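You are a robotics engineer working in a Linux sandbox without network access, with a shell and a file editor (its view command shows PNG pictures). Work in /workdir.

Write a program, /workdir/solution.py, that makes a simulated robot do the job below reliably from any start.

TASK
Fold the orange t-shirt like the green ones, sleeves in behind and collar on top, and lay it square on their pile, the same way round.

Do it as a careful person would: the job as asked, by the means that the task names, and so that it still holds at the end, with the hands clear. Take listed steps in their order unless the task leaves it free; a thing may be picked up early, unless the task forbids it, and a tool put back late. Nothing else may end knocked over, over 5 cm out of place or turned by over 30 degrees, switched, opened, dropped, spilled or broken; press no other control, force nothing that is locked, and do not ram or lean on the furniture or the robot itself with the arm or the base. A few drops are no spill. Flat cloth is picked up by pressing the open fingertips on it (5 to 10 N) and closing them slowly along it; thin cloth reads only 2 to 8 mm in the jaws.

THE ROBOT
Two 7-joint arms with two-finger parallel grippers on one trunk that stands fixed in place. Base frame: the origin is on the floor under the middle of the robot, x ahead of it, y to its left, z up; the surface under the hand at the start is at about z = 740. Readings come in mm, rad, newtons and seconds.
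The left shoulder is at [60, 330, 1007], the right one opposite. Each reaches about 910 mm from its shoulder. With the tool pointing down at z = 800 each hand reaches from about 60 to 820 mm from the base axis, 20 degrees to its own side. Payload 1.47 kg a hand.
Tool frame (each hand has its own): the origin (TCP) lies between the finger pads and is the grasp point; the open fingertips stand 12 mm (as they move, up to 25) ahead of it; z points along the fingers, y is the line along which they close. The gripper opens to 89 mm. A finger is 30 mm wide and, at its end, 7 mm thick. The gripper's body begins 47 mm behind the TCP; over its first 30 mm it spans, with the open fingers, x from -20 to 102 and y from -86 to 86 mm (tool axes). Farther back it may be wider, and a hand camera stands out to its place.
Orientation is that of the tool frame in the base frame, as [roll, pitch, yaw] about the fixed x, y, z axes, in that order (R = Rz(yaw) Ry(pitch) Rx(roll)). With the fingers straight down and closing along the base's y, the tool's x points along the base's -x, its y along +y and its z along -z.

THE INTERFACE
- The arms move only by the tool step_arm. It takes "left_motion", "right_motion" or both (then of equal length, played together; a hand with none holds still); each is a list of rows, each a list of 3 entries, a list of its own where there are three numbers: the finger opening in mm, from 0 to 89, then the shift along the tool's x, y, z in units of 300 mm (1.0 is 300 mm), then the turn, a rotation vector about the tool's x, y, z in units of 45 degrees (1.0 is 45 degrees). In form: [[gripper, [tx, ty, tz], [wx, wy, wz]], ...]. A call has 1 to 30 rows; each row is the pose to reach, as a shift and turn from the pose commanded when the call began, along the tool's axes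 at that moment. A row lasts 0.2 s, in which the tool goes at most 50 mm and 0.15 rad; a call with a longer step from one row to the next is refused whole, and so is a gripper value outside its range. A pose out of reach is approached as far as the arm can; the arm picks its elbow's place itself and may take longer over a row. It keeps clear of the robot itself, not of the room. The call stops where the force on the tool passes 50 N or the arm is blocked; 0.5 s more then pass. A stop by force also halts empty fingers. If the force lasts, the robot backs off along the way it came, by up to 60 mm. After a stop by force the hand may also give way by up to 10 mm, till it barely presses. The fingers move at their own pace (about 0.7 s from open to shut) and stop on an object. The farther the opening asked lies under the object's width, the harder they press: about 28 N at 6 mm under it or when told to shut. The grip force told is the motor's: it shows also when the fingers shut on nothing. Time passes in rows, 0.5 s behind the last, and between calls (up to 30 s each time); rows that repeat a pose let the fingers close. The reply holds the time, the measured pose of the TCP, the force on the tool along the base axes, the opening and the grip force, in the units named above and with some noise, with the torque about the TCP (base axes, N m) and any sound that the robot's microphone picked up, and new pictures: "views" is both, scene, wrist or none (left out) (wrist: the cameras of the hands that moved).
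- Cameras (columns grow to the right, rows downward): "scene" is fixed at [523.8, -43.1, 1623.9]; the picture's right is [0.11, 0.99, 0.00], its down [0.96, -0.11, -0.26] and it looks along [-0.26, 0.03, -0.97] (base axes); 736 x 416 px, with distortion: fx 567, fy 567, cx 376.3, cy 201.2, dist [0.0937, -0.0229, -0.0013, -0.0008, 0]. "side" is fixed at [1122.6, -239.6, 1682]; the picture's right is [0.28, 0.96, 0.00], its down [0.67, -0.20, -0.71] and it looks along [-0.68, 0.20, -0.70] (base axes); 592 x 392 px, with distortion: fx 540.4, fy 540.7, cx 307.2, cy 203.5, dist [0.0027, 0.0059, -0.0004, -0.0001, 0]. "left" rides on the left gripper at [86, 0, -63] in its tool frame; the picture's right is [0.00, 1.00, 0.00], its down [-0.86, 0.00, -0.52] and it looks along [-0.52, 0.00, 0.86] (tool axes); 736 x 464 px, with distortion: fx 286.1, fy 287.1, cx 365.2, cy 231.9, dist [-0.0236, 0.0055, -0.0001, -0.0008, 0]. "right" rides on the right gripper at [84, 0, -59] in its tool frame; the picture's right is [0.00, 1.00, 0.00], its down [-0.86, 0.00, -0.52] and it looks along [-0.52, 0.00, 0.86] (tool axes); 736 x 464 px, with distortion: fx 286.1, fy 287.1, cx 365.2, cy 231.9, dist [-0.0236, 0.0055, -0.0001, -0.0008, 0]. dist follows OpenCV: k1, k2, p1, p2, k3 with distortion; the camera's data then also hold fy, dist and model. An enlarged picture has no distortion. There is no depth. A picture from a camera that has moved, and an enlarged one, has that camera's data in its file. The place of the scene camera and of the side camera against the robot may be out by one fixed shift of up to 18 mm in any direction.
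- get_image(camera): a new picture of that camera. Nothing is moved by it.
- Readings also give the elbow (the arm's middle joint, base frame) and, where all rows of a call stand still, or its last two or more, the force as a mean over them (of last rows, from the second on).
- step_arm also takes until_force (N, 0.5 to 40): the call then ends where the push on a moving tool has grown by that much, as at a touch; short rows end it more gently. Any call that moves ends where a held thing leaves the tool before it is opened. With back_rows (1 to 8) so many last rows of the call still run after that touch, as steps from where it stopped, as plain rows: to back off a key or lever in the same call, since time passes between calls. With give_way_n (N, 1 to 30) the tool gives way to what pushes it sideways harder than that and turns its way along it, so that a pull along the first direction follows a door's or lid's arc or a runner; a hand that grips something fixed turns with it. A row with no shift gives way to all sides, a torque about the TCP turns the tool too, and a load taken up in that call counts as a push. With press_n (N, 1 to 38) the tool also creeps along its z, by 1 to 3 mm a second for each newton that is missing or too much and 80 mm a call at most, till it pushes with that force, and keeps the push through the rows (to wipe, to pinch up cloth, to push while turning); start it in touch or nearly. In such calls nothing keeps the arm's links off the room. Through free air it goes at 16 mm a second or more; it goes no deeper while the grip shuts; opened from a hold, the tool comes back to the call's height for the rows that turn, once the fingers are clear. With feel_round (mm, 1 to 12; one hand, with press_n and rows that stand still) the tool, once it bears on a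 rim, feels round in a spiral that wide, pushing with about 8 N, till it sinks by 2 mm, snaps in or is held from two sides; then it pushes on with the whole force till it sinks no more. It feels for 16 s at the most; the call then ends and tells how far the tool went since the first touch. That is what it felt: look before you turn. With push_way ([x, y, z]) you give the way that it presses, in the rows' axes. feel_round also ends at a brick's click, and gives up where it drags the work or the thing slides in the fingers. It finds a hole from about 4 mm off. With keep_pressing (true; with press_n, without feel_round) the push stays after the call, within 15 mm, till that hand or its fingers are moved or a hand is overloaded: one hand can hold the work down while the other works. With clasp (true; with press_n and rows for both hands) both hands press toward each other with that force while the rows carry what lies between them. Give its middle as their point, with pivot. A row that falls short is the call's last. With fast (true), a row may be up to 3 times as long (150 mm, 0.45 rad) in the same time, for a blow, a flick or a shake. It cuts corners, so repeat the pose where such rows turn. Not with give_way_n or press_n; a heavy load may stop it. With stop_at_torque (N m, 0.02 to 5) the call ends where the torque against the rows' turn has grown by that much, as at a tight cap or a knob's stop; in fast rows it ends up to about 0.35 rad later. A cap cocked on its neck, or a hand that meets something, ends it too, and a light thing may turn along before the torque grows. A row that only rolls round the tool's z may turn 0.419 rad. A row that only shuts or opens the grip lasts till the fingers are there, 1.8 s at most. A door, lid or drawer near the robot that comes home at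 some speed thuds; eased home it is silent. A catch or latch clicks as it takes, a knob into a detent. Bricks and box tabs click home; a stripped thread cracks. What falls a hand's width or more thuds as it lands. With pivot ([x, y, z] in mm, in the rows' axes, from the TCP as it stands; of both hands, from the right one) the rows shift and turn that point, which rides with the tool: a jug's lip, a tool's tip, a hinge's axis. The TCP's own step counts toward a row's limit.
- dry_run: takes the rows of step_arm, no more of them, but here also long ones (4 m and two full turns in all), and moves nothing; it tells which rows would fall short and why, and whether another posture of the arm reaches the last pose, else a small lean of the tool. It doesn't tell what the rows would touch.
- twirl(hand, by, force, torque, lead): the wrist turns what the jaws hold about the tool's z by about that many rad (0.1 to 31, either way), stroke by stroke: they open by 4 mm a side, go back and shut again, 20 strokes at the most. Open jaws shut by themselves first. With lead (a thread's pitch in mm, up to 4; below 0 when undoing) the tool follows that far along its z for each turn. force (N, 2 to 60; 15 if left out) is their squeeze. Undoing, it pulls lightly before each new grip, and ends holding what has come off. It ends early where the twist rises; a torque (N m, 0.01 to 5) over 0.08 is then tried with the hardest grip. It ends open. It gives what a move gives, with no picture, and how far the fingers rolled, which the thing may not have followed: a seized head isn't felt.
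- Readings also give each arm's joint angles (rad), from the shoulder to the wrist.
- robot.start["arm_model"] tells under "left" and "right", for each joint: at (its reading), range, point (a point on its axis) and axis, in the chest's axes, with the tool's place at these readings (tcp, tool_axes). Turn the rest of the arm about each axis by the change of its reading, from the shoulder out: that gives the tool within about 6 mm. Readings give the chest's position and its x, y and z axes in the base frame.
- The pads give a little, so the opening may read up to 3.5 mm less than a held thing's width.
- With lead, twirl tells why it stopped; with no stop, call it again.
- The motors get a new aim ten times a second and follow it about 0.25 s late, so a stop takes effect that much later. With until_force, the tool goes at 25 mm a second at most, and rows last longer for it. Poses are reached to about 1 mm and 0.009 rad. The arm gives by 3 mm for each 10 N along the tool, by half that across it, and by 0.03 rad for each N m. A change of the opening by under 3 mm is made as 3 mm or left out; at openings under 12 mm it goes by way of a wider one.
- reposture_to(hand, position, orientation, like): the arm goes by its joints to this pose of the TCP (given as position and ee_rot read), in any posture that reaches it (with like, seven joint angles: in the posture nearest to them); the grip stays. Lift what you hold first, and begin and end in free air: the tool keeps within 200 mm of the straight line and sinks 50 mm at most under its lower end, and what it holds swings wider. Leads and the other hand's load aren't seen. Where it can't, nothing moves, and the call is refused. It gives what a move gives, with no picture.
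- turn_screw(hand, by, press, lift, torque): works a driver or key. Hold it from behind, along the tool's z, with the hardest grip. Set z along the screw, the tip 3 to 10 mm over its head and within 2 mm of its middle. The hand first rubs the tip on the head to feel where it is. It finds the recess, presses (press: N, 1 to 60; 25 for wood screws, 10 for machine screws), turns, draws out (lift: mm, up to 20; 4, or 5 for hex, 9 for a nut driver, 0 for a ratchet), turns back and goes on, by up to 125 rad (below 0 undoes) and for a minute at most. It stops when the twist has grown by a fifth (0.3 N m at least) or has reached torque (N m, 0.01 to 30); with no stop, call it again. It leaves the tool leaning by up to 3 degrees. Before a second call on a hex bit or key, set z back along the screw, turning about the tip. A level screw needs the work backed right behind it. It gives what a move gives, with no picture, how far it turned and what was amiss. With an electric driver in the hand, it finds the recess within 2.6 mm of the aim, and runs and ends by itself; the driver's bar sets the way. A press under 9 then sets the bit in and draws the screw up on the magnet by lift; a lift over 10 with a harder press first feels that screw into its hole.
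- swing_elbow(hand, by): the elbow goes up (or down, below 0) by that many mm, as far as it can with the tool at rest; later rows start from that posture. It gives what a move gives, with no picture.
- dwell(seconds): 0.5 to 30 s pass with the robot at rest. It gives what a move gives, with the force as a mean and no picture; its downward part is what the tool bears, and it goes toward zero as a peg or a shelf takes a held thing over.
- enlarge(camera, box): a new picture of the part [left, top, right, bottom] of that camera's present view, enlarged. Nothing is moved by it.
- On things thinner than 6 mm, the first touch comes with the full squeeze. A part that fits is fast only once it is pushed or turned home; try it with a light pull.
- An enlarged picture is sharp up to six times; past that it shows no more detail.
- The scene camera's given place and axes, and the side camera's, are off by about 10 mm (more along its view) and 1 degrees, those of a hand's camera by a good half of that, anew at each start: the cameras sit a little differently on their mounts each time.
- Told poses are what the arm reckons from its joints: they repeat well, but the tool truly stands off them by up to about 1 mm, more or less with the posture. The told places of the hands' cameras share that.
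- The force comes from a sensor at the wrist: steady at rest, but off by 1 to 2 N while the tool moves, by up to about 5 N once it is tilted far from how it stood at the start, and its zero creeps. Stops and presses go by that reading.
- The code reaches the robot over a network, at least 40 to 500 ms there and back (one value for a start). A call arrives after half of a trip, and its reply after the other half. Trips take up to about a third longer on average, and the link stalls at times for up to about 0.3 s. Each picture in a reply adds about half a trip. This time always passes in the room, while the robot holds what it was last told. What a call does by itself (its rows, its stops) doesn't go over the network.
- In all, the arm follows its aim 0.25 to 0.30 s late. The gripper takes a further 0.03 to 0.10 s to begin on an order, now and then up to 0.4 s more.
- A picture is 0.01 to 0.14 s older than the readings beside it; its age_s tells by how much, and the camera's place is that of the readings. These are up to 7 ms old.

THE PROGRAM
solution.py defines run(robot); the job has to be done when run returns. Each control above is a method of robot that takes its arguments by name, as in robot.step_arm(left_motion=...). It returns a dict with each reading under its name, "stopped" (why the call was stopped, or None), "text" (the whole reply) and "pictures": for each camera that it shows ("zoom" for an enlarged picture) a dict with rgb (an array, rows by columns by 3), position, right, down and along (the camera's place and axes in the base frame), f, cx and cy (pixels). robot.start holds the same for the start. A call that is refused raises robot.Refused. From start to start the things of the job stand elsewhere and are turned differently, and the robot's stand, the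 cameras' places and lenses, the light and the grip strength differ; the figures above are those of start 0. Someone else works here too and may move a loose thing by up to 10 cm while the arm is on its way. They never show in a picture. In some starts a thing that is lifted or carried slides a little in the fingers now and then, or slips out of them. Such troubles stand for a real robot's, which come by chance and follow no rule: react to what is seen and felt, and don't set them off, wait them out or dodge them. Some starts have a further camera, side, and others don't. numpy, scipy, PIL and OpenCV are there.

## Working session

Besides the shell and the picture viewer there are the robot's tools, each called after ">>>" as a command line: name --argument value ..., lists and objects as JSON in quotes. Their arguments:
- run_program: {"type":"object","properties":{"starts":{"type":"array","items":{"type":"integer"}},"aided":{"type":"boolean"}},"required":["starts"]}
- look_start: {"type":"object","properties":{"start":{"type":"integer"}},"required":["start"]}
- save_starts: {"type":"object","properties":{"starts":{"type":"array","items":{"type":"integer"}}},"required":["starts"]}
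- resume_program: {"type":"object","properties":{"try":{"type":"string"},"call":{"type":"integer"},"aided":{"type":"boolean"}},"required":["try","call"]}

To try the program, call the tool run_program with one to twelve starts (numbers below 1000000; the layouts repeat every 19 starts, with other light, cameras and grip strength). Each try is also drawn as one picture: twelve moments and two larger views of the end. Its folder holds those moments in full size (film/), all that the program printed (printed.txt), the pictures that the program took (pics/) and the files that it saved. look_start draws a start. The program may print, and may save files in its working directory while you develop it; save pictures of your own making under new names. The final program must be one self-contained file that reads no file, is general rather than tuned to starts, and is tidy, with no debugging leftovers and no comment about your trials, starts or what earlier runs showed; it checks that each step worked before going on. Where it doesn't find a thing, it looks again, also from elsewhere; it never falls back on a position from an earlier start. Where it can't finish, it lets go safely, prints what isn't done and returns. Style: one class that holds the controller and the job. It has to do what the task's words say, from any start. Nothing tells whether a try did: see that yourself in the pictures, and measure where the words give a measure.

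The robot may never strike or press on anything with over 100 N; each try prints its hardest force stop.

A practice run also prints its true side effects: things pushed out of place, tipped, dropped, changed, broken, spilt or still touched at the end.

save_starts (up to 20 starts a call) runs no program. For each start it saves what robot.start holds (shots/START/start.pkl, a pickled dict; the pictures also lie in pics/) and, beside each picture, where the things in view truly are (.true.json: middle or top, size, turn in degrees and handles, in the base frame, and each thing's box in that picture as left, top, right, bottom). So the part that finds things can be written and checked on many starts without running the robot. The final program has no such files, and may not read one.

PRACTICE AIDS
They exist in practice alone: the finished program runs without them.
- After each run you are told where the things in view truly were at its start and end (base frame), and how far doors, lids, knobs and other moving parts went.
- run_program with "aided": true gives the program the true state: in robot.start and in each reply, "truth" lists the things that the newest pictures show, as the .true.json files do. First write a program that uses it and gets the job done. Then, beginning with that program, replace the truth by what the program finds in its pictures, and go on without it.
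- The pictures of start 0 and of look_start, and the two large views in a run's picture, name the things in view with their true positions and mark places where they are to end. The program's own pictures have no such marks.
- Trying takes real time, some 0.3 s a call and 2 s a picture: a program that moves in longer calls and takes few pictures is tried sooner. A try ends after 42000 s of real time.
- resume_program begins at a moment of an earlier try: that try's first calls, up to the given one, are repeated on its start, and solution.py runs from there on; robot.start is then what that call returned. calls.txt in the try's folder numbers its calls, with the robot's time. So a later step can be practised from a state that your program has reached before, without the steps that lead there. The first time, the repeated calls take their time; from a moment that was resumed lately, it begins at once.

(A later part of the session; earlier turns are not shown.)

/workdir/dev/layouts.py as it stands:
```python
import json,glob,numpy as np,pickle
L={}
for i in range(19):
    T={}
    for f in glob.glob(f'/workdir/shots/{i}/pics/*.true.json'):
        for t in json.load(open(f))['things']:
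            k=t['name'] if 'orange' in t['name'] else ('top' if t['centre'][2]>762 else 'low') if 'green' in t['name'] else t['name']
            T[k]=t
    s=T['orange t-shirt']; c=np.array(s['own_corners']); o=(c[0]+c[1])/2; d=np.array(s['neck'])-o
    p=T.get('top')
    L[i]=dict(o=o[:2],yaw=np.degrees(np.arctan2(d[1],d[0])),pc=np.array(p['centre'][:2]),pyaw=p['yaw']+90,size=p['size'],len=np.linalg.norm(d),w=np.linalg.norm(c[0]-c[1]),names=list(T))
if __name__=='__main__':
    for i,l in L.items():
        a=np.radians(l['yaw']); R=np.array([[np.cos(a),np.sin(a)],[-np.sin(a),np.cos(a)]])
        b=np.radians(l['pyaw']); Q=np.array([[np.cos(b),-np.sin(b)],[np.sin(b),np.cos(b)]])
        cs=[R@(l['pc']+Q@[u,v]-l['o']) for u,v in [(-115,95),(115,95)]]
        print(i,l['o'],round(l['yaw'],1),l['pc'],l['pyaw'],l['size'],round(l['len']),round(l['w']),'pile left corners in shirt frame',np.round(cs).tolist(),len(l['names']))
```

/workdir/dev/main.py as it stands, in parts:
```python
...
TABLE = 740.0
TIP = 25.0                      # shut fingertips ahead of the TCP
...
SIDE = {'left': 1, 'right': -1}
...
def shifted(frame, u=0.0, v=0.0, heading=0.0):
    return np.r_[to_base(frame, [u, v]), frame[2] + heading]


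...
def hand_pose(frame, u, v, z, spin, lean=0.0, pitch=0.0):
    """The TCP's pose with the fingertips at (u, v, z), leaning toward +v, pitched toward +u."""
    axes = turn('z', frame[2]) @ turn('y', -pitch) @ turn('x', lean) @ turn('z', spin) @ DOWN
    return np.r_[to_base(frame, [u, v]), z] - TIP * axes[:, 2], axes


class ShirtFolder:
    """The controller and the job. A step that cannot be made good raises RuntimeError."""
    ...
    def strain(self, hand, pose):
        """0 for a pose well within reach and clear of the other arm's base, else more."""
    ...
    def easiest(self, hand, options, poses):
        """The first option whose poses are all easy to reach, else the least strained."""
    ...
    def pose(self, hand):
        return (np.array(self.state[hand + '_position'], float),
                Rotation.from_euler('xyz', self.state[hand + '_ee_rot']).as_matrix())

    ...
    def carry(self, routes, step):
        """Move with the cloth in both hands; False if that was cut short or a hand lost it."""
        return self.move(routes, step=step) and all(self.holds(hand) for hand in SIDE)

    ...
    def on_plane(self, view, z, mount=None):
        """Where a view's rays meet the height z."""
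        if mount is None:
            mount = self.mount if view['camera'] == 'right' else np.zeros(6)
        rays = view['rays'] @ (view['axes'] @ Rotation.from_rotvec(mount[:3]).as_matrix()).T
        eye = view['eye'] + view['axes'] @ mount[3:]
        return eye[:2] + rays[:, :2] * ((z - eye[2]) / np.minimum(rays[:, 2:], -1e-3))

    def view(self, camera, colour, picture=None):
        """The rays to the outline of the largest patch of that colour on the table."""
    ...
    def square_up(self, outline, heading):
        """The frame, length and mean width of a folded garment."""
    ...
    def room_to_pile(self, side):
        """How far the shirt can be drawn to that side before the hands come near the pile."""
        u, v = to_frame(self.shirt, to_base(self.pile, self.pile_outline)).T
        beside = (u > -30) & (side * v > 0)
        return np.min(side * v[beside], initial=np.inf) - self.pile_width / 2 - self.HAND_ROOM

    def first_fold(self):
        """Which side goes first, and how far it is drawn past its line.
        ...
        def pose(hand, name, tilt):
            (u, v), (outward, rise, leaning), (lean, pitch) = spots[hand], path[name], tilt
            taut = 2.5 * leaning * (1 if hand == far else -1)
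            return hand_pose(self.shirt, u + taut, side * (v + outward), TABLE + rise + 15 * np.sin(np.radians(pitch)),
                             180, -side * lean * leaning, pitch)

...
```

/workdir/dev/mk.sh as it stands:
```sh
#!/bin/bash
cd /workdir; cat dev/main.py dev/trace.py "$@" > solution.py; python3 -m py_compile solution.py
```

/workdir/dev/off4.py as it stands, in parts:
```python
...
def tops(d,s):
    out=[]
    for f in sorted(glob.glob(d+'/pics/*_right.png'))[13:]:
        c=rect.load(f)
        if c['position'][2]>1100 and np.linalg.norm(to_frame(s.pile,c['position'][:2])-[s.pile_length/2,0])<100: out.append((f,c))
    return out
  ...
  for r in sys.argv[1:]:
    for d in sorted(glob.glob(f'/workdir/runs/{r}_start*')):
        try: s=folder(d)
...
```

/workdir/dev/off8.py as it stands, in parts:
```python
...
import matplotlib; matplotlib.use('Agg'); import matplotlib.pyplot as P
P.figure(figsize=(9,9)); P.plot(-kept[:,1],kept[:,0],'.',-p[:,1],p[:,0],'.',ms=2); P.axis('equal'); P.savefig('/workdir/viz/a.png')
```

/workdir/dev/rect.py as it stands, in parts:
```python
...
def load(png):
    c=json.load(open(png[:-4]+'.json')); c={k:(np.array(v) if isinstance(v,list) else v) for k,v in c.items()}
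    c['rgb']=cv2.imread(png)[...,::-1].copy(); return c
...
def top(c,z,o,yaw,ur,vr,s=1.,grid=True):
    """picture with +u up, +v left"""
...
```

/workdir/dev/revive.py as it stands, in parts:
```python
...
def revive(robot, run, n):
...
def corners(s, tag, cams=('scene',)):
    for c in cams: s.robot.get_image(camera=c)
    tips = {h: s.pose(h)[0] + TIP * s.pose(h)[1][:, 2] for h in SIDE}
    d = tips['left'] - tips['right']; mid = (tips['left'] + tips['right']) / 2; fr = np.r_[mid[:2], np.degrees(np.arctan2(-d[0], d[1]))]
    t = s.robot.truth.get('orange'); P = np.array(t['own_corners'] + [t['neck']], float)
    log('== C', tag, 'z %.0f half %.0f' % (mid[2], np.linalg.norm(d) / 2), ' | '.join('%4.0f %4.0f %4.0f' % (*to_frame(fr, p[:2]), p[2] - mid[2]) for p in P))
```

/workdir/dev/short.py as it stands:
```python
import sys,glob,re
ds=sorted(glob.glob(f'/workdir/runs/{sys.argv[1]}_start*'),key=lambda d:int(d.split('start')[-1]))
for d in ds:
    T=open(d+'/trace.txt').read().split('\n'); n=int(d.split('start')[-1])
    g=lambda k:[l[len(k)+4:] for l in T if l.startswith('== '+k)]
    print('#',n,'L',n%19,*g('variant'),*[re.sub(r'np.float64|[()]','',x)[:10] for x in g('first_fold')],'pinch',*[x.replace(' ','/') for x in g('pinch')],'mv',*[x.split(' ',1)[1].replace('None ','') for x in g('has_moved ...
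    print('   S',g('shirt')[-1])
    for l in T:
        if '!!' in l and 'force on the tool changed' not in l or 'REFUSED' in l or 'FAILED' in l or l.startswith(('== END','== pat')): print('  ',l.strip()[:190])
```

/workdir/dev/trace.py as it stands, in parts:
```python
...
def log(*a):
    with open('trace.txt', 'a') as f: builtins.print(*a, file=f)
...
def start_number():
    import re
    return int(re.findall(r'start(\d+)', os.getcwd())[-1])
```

View /workdir/viz/c.png

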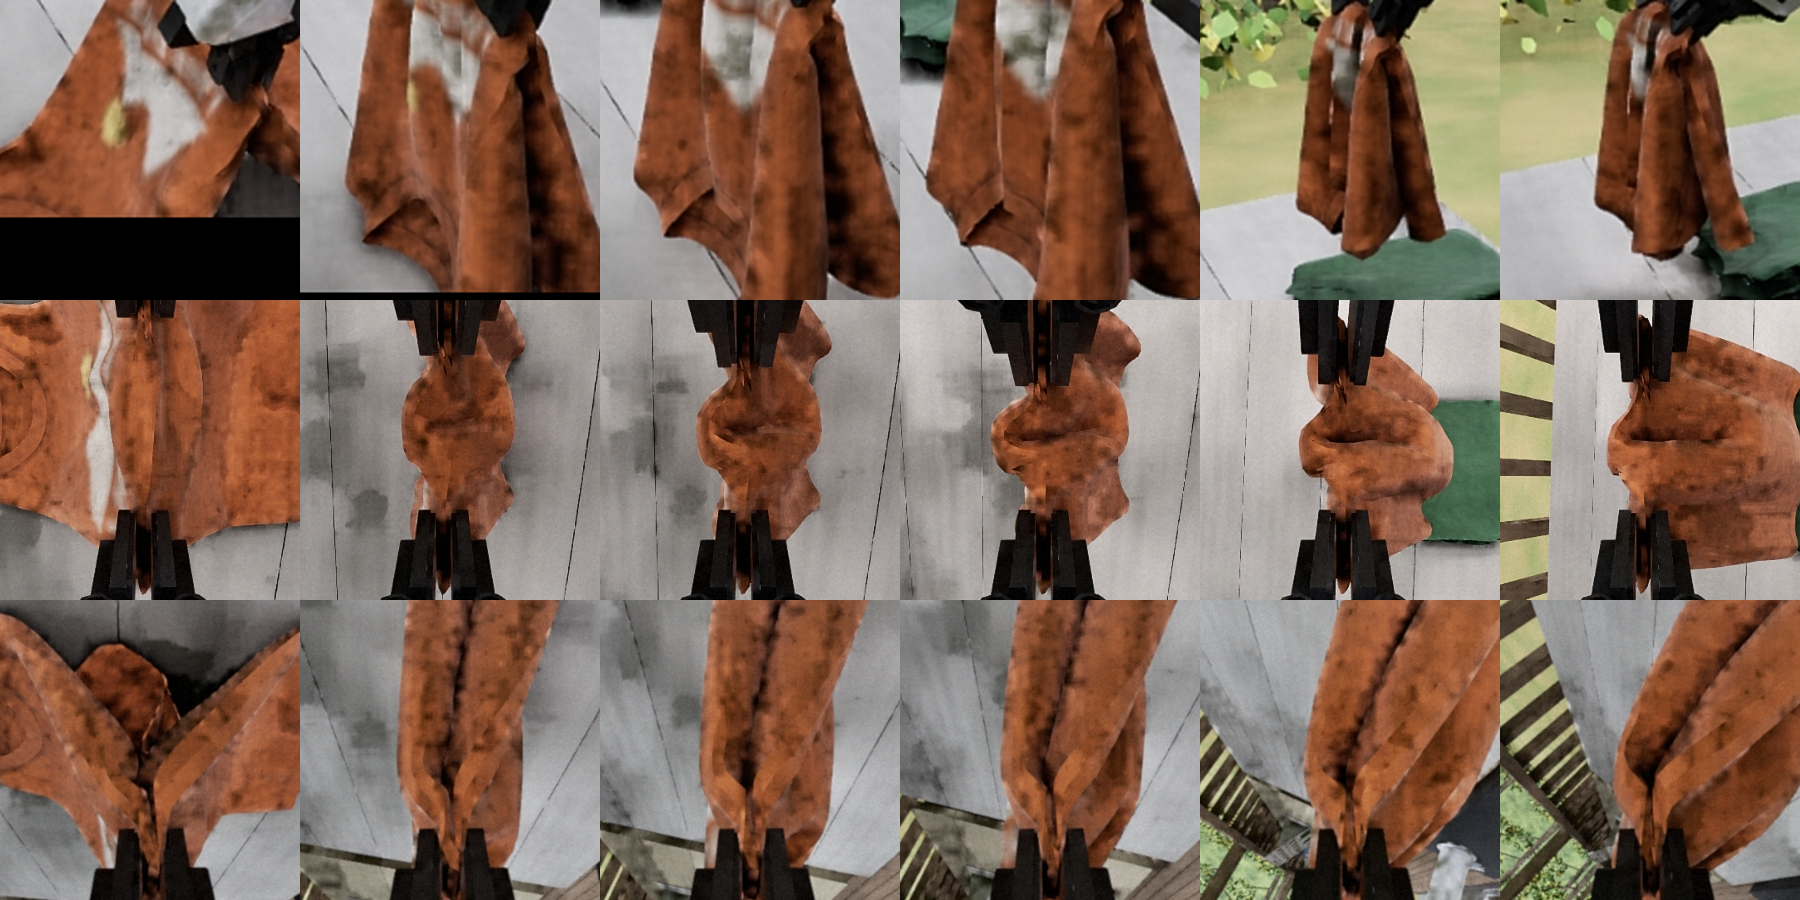

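```bash
cd /workdir/dev; cat > t10.py <<'E'
def setup(robot, run='029'):
    n = start_number(); s = revive(robot, run, n)
    s.opening = {h: 0.0 for h in SIDE}
    tips = {h: s.pose(h)[0] + TIP * s.pose(h)[1][:, 2] for h in SIDE}
    d = tips['left'] - tips['right']; strip = np.r_[(tips['left'] + tips['right'])[:2] / 2, np.degrees(np.arctan2(-d[0], d[1]))]
    grip = np.linalg.norm(d) / 2 + 3; hang = s.pile_length - 4
    log('== strip', strip, grip, s.state['left_gripper_width'], s.state['right_gripper_width'])
    def at(rise, inward=0.0, pitch=0, lean=20, toe=0, u=0):
        out = {}
        for hand in SIDE:
            fr = shifted(strip, u, SIDE[hand] * (grip - inward), -SIDE[hand] * toe)
            out[hand] = [hand_pose(fr, 0, 0, TABLE + rise, 90, -SIDE[hand] * lean, pitch)]
        return out
    return s, at, grip, hang
E
cat > t11.py <<'E'
def run(robot):
    s, at, grip, hang = setup(robot)
    H = s.pile_top - TABLE + hang + 35
    snap = lambda tag: corners(s, tag, ('left', 'side'))
    s.carry(at(50), 20)
    s.carry(at(H, 0, 0), 20); snap('no gather')
    for k in [dict(inward=17), dict(inward=17, toe=20), dict(inward=17, toe=35), dict(inward=17, toe=-20), dict(inward=17, lean=40), dict(inward=5, lean=40), dict(inward=17, pitch=-25), dict(inward=17, pitch=35), dict(inward=27, lean=30), dict(inward=0)]:
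        s.carry(at(H, **k), 10); snap(str(k))
E
./mk.sh dev/revive.py dev/t10.py dev/t11.py
```

```text
(no output)
```

>>> resume_program --try "029_start80009" --call 62 --aided true

```text
start 80009: the program ran to its end; ended at 171 s after 35 calls; force stops 0; side effects: deck tee is still touched; picture: runs/032_start80009/film.png
truly, at the start (base frame, mm): orange t-shirt middle [495.0, -47.0, 742.0], its own corners (two of the hem, then the upper outer ends) [[257.0, 111.0, 742.0], [270.0, -222.0, 742.0], [620.0, -294.0, 743.0], [600.0, 210.0, 743.0]], the middle of its top edge [698.0, -39.0, 742.0], 100% lying open; folded green t-shirt middle [347.0, -464.0, 771.0], turned -89.0 degrees; folded green t-shirt middle [357.0, -460.0, 750.0], turned -92.0 degrees
truly, at the end (base frame, mm): orange t-shirt middle [472.0, 8.0, 929.0], its own corners (two of the hem, then the upper outer ends) [[460.0, 76.0, 825.0], [456.0, -105.0, 831.0], [473.0, 13.0, 858.0], [459.0, 10.0, 843.0]], the middle of its top edge [498.0, 11.0, 820.0], 13% lying open
```

```bash
cd /workdir; cat > dev/hangs.py <<'E'
import cv2,numpy as np,glob,sys,re
d=sorted(glob.glob('/workdir/runs/*_start*'))[-1] if len(sys.argv)<2 else '/workdir/runs/'+sys.argv[1]
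T=[l for l in open(d+'/trace.txt') if l.startswith('==') or '!!' in l]; print(d); print(''.join(l[:200] for l in T if 'tilt' not in l and 'force on the tool changed' not in l))
n=sum(l.startswith('== C') for l in T)
L=sorted(glob.glob(d+'/pics/*_left.png'))[-n:]; S=sorted(glob.glob(d+'/pics/*_side.png'))[-n:]
def crop(f):
    im=cv2.imread(f); m=(im[...,2].astype(int)-im[...,1]>45)&(im[...,2].astype(int)-im[...,0]>60); ys,xs=np.nonzero(m); x,y=int(np.median(xs)),int(np.median(ys))
    im=np.pad(im,((100,100),(100,100),(0,0))); return cv2.resize(im[y:y+200,x:x+200],(260,260),interpolation=cv2.INTER_CUBIC)
t=[np.vstack([crop(a),cv2.imread(b)[80:340,238:498]]) for a,b in zip(S,L)]
while len(t)>6 and len(t)%6: t.append(t[0]*0)
cv2.imwrite('/workdir/viz/c.png',np.vstack([np.hstack(t[i:i+6]) for i in range(0,len(t),6)]))
E
python3 dev/hangs.py
```

```text
/workdir/runs/032_start80009
== strip [471.5   8.3   2.5] 55.81628347809558 7.5 6.7
== C no gather z 1032 half 56  -14   44 -199 |  -25  -83 -198 |    8   25 -156 |  -20  -22 -170 |   34    4 -206
== C {'inward': 17} z 1031 half 38   -5   35 -200 |  -27  -79 -196 |    7   20 -159 |  -27  -23 -172 |   21    3 -209
== C {'inward': 17, 'toe': 20} z 1032 half 39   -8   37 -201 |  -13  -85 -197 |    0   23 -160 |  -28  -22 -175 |   11    5 -210
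== C {'inward': 17, 'toe': 35} z 1031 half 39   -5   35 -201 |   -0  -83 -196 |    1   22 -160 |  -22  -23 -175 |    4    3 -210
== C {'inward': 17, 'toe': -20} z 1032 half 39   -5   39 -202 |  -36  -76 -198 |    9   22 -165 |  -17  -19 -179 |   28    1 -207
== C {'inward': 17, 'lean': 40} z 1032 half 39   -6   14 -201 |  -17  -64 -204 |    6    6 -161 |  -40  -10 -173 |    5   -5 -207
== C {'inward': 5, 'lean': 40} z 1031 half 51   -1   23 -200 |  -14  -70 -205 |    8   13 -160 |  -35  -10 -173 |    7    1 -207
== C {'inward': 17, 'pitch': -25} z 1032 half 39  -15   53 -200 |  -25  -95 -196 |   -1   18 -168 |  -33  -12 -181 |   19    1 -212
== C {'inward': 17, 'pitch': 35} z 1031 half 39   10   50 -204 |    2  -91 -200 |   18   13 -169 |   -1  -12 -184 |   45    0 -205
== C {'inward': 27, 'lean': 30} z 1033 half 28   -3   33 -207 |  -21  -78 -203 |  -11    6 -170 |  -40  -12 -184 |   -3   -4 -215
== C {'inward': 0} z 1030 half 55   -7   68 -205 |  -18 -114 -199 |    2    6 -172 |  -11    2 -187 |   30    2 -210
```

View /workdir/viz/c.png

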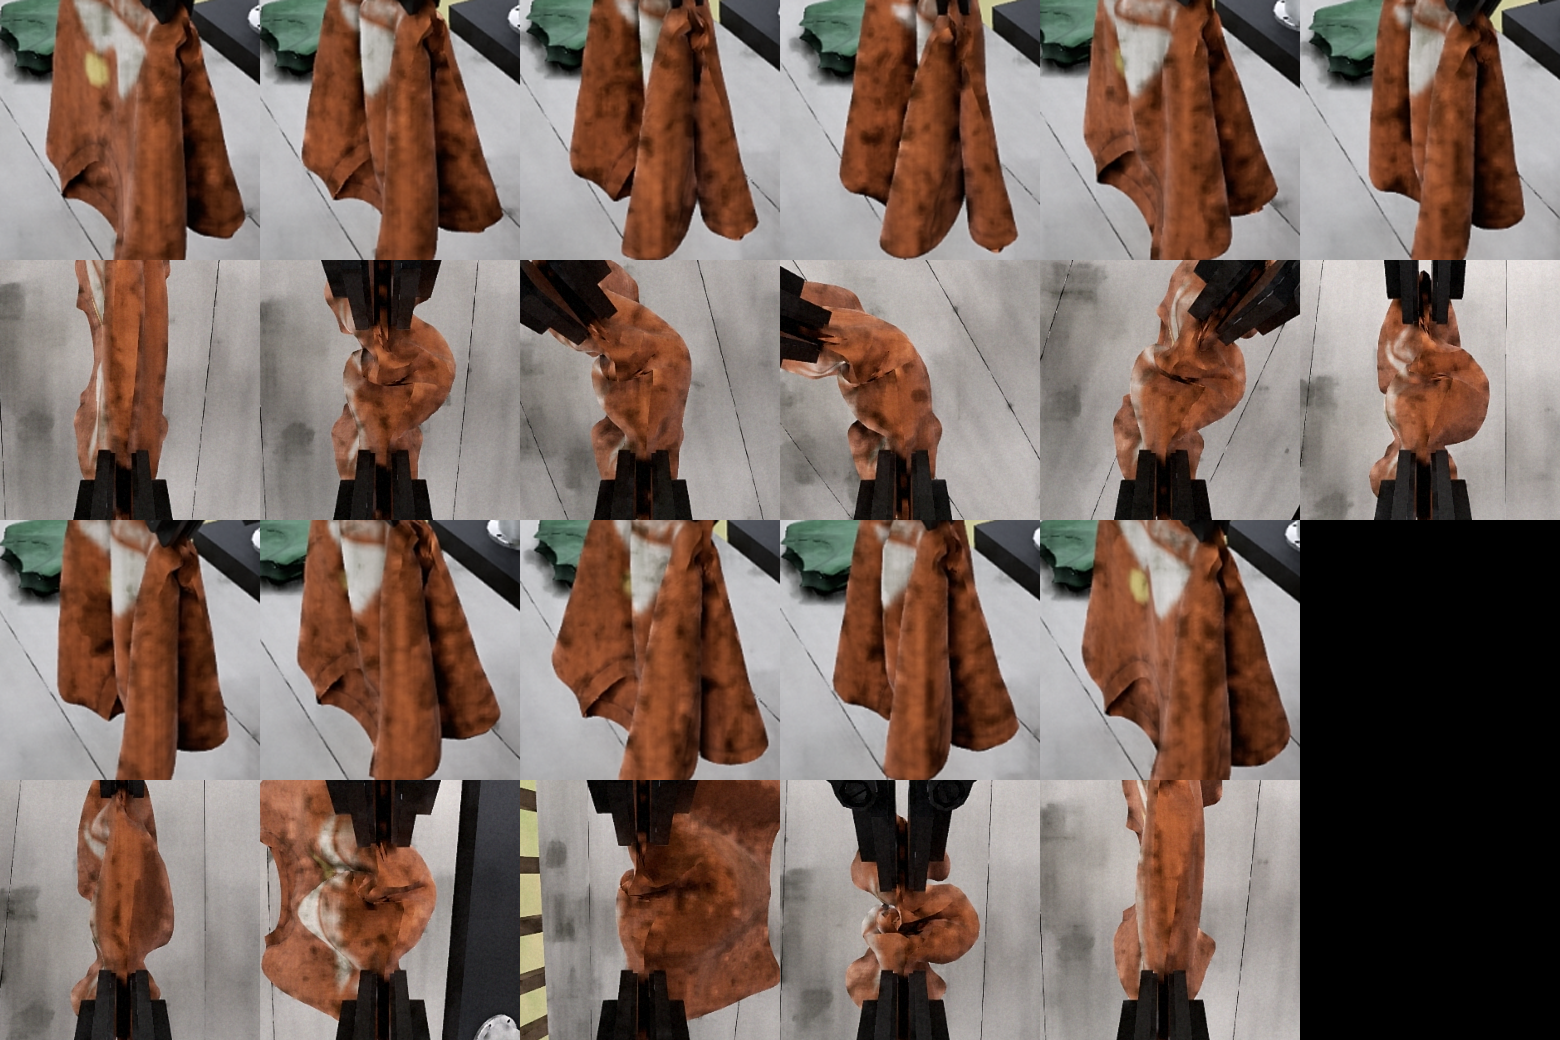

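```bash
cd /workdir/dev; cat > firsts.py <<'E'
# first top view after laying, by layout
from off4 import *
import cv2
from layouts import L
out=[]
for r in sys.argv[1:]:
  for d in glob.glob(f'/workdir/runs/{r}_start*'):
    n=int(d.split('start')[-1]); l=L[n%19]
    s=ShirtFolder(R); s.pile_top=781.; F=sorted(glob.glob(d+'/pics/*_right.png'))
    near=[rect.load(f) for f in F if np.linalg.norm(np.array(__import__('json').load(open(f[:-4]+'.json'))['position'][:2])-l['pc'])<45]
    near=[c for c in near if c['position'][2]>1050]
    G=[w for w in (s.view('right','green',c) for c in near) if w['whole'] and w['area']>30000]
    if not G: continue
    s.pile,s.pile_length,s.pile_width=s.square_up(s.on_plane(G[-1],771),l['pyaw'])
    for c in near:
        w=s.view('right','orange',c)
        if w['area']<30000 or np.linalg.norm(w['middle']-l['pc'])>60: continue
        b=rect.top(c,799,s.pile[:2],s.pile[2],(-20,250),(-130,130),.6,grid=False); cv2.putText(b,f'L{n%19} {r} {n}',(2,11),0,.38,(255,0,0),1); out.append((n%19,r,b)); break
out.sort(key=lambda o:o[:2]); t=[o[2] for o in out]
while len(t)%12: t.append(t[0]*0)
cv2.imwrite('/workdir/viz/a.png',np.vstack([np.hstack(t[i:i+12]) for i in range(0,len(t),12)]))
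E
python3 firsts.py 018 022 023 027 028 029
```

```text
(no output)
```

View /workdir/viz/a.png

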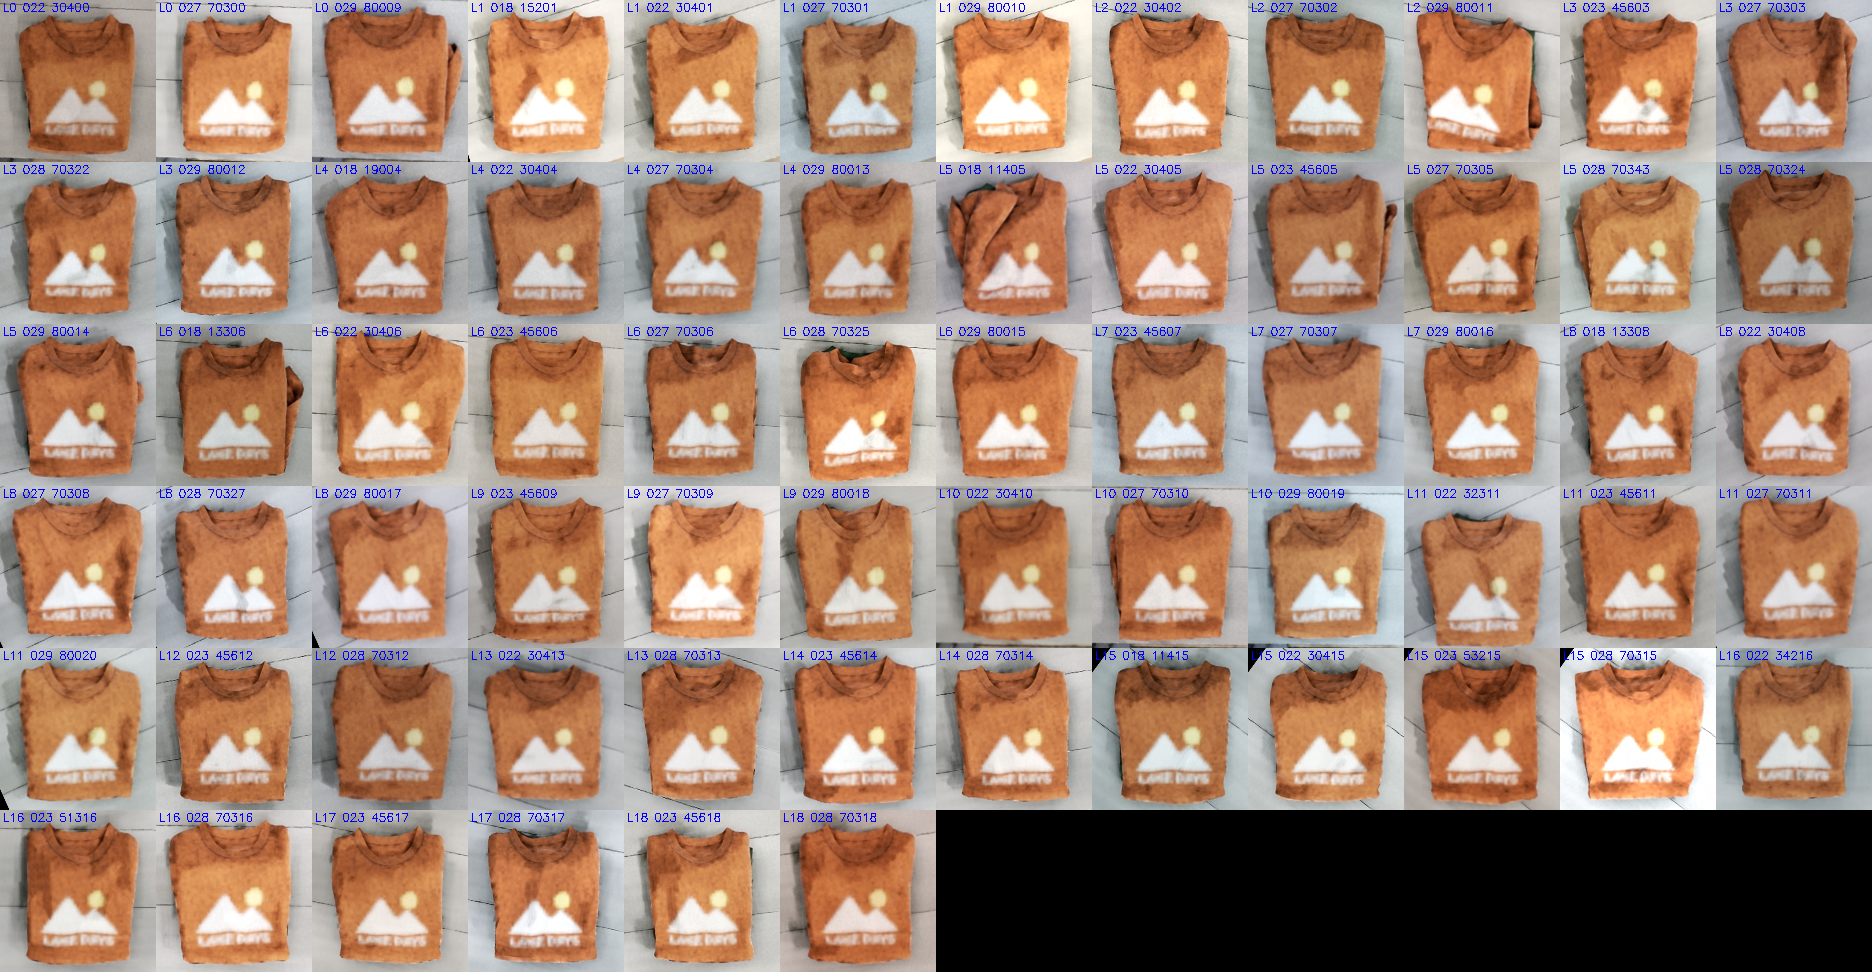

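```bash
cd /workdir/dev; cat > off9.py <<'E'
from off4 import *
from layouts import L
import pickle
for i in (0,3,4,5,6,8,15,16):
    l=L[i]
    class R: start=pickle.load(open(f'/workdir/shots/{i}/start.pkl','rb'))
    s=ShirtFolder(R); s.shirt=np.r_[l['o'],l['yaw']]; s.pile=shifted(np.r_[l['pc'],l['pyaw']],-110); s.pile_width=180; s.pile_length=221
    t=np.linspace(0,1,40); s.pile_outline=np.vstack([np.c_[t*221,t*0+k] for k in (90,-90)]+[np.c_[t*0+k,t*180-90] for k in (0,221)])
    print('L',i,s.shirt.round(),'room',round(s.room_to_pile(-1)),s.first_fold())
    side=-1
    for draw in (0,25,45):
        flap=170; lift=flap+15; spots={'left':(22,88.5),'right':(398,85.5)}
        path={'touch':(0,2,0),'hang':(10-flap,lift,1),'out':(draw+35,30,1)}
        def pose(hand,name,tilt):
            (u,v),(outward,rise,leaning),(lean,pitch)=spots[hand],path[name],tilt
            return hand_pose(s.shirt,u,side*(v+outward),TABLE+rise+15*np.sin(np.radians(pitch)),180,-side*lean*leaning,pitch)
        opts=sorted(((lean,pitch) for lean in (35,25,15,5) for pitch in (0,10,20,30)),key=lambda t:t[1]-t[0])
        r=[]
        for h in SIDE:
            b=s.easiest(h,opts,lambda t:[pose(h,n,t) for n in path]); r.append((b,[round(s.strain(h,pose(h,n,b))) for n in path]))
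        print('   draw',draw,r)
E
python3 off9.py; cd ..; python3 dev/short.py 022 | grep '^#' | cut -c1-200;  python3 dev/short.py 023 | grep '^#' | cut -c1-200
```

```text
L 0 [264. -56.   2.] room 99 (1, 45.0)
   draw 0 [((25, 0), [0, 0, 0]), ((35, 0), [0, 0, 0])]
   draw 25 [((25, 0), [0, 0, 0]), ((35, 0), [0, 0, 0])]
   draw 45 [((15, 0), [0, 0, 0]), ((35, 0), [0, 0, 0])]
L 3 [229. -72.   2.] room 24 (1, np.float64(57.5))
   draw 0 [((25, 0), [0, 0, 0]), ((35, 0), [0, 0, 0])]
   draw 25 [((15, 0), [0, 0, 0]), ((35, 0), [0, 0, 0])]
   draw 45 [((15, 0), [0, 0, 0]), ((35, 0), [0, 0, 0])]
L 4 [248.  -2.   7.] room 93 (1, 45.0)
   draw 0 [((35, 0), [0, 0, 0]), ((35, 0), [0, 0, 0])]
   draw 25 [((35, 0), [0, 0, 0]), ((35, 0), [0, 0, 0])]
   draw 45 [((25, 0), [0, 0, 0]), ((35, 0), [0, 0, 0])]
L 5 [239. -22.   6.] room 58 (1, 45.0)
   draw 0 [((35, 0), [0, 0, 0]), ((35, 0), [0, 0, 0])]
   draw 25 [((35, 10), [0, 0, 0]), ((35, 0), [0, 0, 0])]
   draw 45 [((25, 0), [0, 0, 0]), ((35, 0), [0, 0, 0])]
L 6 [253. -35.  10.] room 127 (1, 45.0)
   draw 0 [((35, 10), [0, 0, 0]), ((35, 0), [0, 0, 0])]
   draw 25 [((25, 0), [0, 0, 0]), ((35, 0), [0, 0, 0])]
   draw 45 [((25, 10), [0, 0, 0]), ((35, 0), [0, 0, 0])]
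L 8 [223.   8.   6.] room 53 (-1, 45.0)
   draw 0 [((35, 0), [0, 0, 0]), ((35, 0), [0, 0, 0])]
   draw 25 [((35, 0), [0, 0, 0]), ((35, 0), [0, 0, 0])]
   draw 45 [((35, 0), [0, 0, 0]), ((35, 0), [0, 0, 0])]
L 15 [242. -34.   6.] room 27 (1, 45.0)
   draw 0 [((35, 0), [0, 0, 0]), ((35, 0), [0, 0, 0])]
   draw 25 [((25, 0), [0, 0, 0]), ((35, 0), [0, 0, 0])]
   draw 45 [((25, 0), [0, 0, 0]), ((35, 0), [0, 0, 0])]
L 16 [261. -82.   6.] room -26 (1, np.float64(66.5))
   draw 0 [((25, 10), [0, 0, 0]), ((35, 0), [0, 0, 0])]
   draw 25 [((15, 0), [0, 0, 0]), ((35, 0), [0, 0, 0])]
   draw 45 [((15, 0), [0, 0, 0]), ((35, 0), [0, 0, 0])]
# 30400 L 0 0 1, 45.0 pinch 5.2/4.0 4.0/5.2 6.8/7.9 mv 699 1.0 813 0.73 880 0.89 308 0.87 tilt 35,0 35,0 35,0 35,0 33,40 33,0 33,40 33,10 
# 30401 L 1 0 -1, 80.265 pinch 3.5/5.2 4.0/5.2 7.2/8.0 mv 699 0.65 688 1.0 829 0.82 292 1.0 tilt 35,0 35,20 35,0 35,0 33,40 33,10 33,40 33,10 
# 30402 L 2 0 -1, 45.0 pinch 5.5/4.3 5.5/5.3 6.7/7.7 mv 648 1.0 674 1.0 911 0.87 273 0.94 tilt 35,0 35,0 35,0 35,0 33,40 33,0 33,40 33,10 
# 30404 L 4 0 1, 45.0 pinch 5.2/3.9 6.5/5.2 8.1/7.5 mv 731 1.0 686 0.68 864 0.93 273 1.0 tilt 35,0 25,0 35,0 35,10 33,40 33,10 33,40 33,10 
# 30405 L 5 0 1, 45.0 pinch 4.8/4.8 5.2/4.5 6.5/6.8 mv 734 1.0 780 0.77 899 0.85 306 0.82 tilt 35,0 25,0 35,0 35,0 33,47 33,10 33,40 33,10 
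# 30406 L 6 0 1, 45.0 pinch 4.4/4.4 4.4/4.8 6.0/4.1 mv 694 1.0 723 0.72 969 0.9 343 1.0 tilt 35,0 35,0 35,0 35,10 33,47 33,10 33,40 33,10 
# 30408 L 8 0 -1, 45.0 pinch 5.3/4.4 5.3/3.9 4.8/4.8 mv 819 0.76 682 1.0 880 0.93 276 0.96 tilt 35,0 35,0 35,0 35,0 33,47 33,10 33,40 33,10 
# 30410 L 10 0 -1, 64.034 pinch 5.2/4.0 4.0/4.8 6.4/7.2 mv 736 0.74 677 1.0 882 0.94 285 0.96 tilt 35,0 35,10 35,0 35,0 33,40 33,0 33,40 33,10 
# 30413 L 13 0 -1, 45.0 pinch 4.8/4.1 5.2/4.8 8.1/7.8 mv 550 0.77 671 1.0 870 0.85 273 1.0 tilt 35,0 35,30 35,10 35,0 33,40 33,10 33,40 33,10 
# 30415 L 15 0 1, 45.0 pinch 6.5/5.9 3.5/5.9 8.1/7.3 mv 717 1.0 799 0.75 900 0.93 286 0.87 tilt 35,0 35,0 35,0 35,0 33,40 33,0 33,40 33,10 
# 32311 L 11 1 -1, 47.967 pinch 4.9/4.3 4.3/5.2 6.1/6.4 mv 812 0.75 664 1.0 853 0.96 [ 281.5 -367.   -24.2] 298 0.19 tilt 35,0 35,0 35,0 35,0 33,40 33,10 33,40 33,0 33,47 33,10 33,40 33,0 
# 34216 L 16 2 1, 68.4608 pinch 5.2/4.8 5.2/4.8 6.8/6.8 mv 715 1.0 803 0.77 905 0.84 [ 263.9 -365.6    0.5] 405 0.05 tilt 35,0 35,0 35,0 35,0 33,40 33,10 33,40 33,10 33,40 33,10 33,40 33,10 
# 45603 L 3 0 1, 60.1101 pinch 4.9/5.1 4.3/4.9 6.8/6.8 mv 716 1.0 821 0.74 917 0.9 406 1.0 tilt 35,0 35,0 35,0 35,0 43,60 33,10 33,40 33,10 
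# 45605 L 5 0 1, 45.0 pinch 5.5/4.8 3.6/5.1 6.8/6.8 mv 747 1.0 606 1.0 905 0.88 310 0.97 tilt 35,0 25,0 35,0 35,0 33,47 33,10 33,40 33,10 
# 45606 L 6 0 1, 45.0 pinch 4.8/4.4 5.5/4.1 6.3/7.8 mv 741 1.0 688 0.73 913 0.86 379 0.89 tilt 35,0 25,0 35,0 35,10 38,52 33,10 33,40 33,10 
# 45607 L 7 0 -1, 45.0 pinch 4.8/4.4 4.8/4.8 6.4/8.8 mv 823 0.77 670 1.0 905 0.93 341 0.95 tilt 35,0 35,0 35,0 35,0 33,40 33,10 33,40 33,10 
# 45609 L 9 0 -1, 130.65 pinch 5.1/4.1 4.9/4.1 7.3/6.5 mv 733 0.66 677 1.0 945 0.94 302 0.97 tilt 35,0 35,20 35,0 35,0 33,40 33,10 33,40 33,0 
# 45611 L 11 0 -1, 49.168 pinch 4.6/4.6 4.9/4.9 7.6/7.6 mv 631 1.0 686 1.0 904 0.95 377 0.99 tilt 35,0 35,0 35,0 35,0 38,52 33,10 33,40 33,10 
# 45612 L 12 0 -1, 22.781 pinch 6.1/4.1 5.4/6.5 8.2/8.5 mv 561 0.77 697 1.0 912 0.96 329 0.71 tilt 15,0 35,30 35,0 35,0 33,40 33,10 33,40 45,-10 
# 45614 L 14 0 -1, 45.0 pinch 4.8/4.4 5.3/4.8 6.8/8.3 mv 761 0.74 690 1.0 949 0.82 314 1.0 tilt 35,0 35,10 35,0 35,0 33,40 33,10 33,40 33,10 
# 45617 L 17 0 -1, 45.0 pinch 5.2/4.4 5.6/4.4 7.2/7.5 mv 838 0.73 669 1.0 883 0.94 349 0.91 tilt 35,0 35,0 35,0 35,0 33,40 33,10 33,40 33,10 
# 45618 L 18 0 -1, 45.0 pinch 4.1/5.2 5.2/4.3 6.7/7.5 mv 835 0.74 657 1.0 899 1.0 384 0.78 tilt 35,0 35,0 35,0 35,0 33,40 33,10 33,40 33,10 
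# 51316 L 16 3 1, 67.6994 pinch 4.8/4.8 4.0/4.4 7.3/6.8 mv 707 1.0 806 0.75 908 0.86 308 0.99 tilt 35,0 35,0 35,0 35,0 33,40 33,10 33,40 33,10 
# 53215 L 15 4 1, 45.0 pinch 4.4/4.4 4.0/4.8 6.4/7.6 mv 743 1.0 770 0.77 901 0.84 270 1.0 tilt 35,0 35,0 35,0 35,0 33,40 33,0 33,40 33,10 
```

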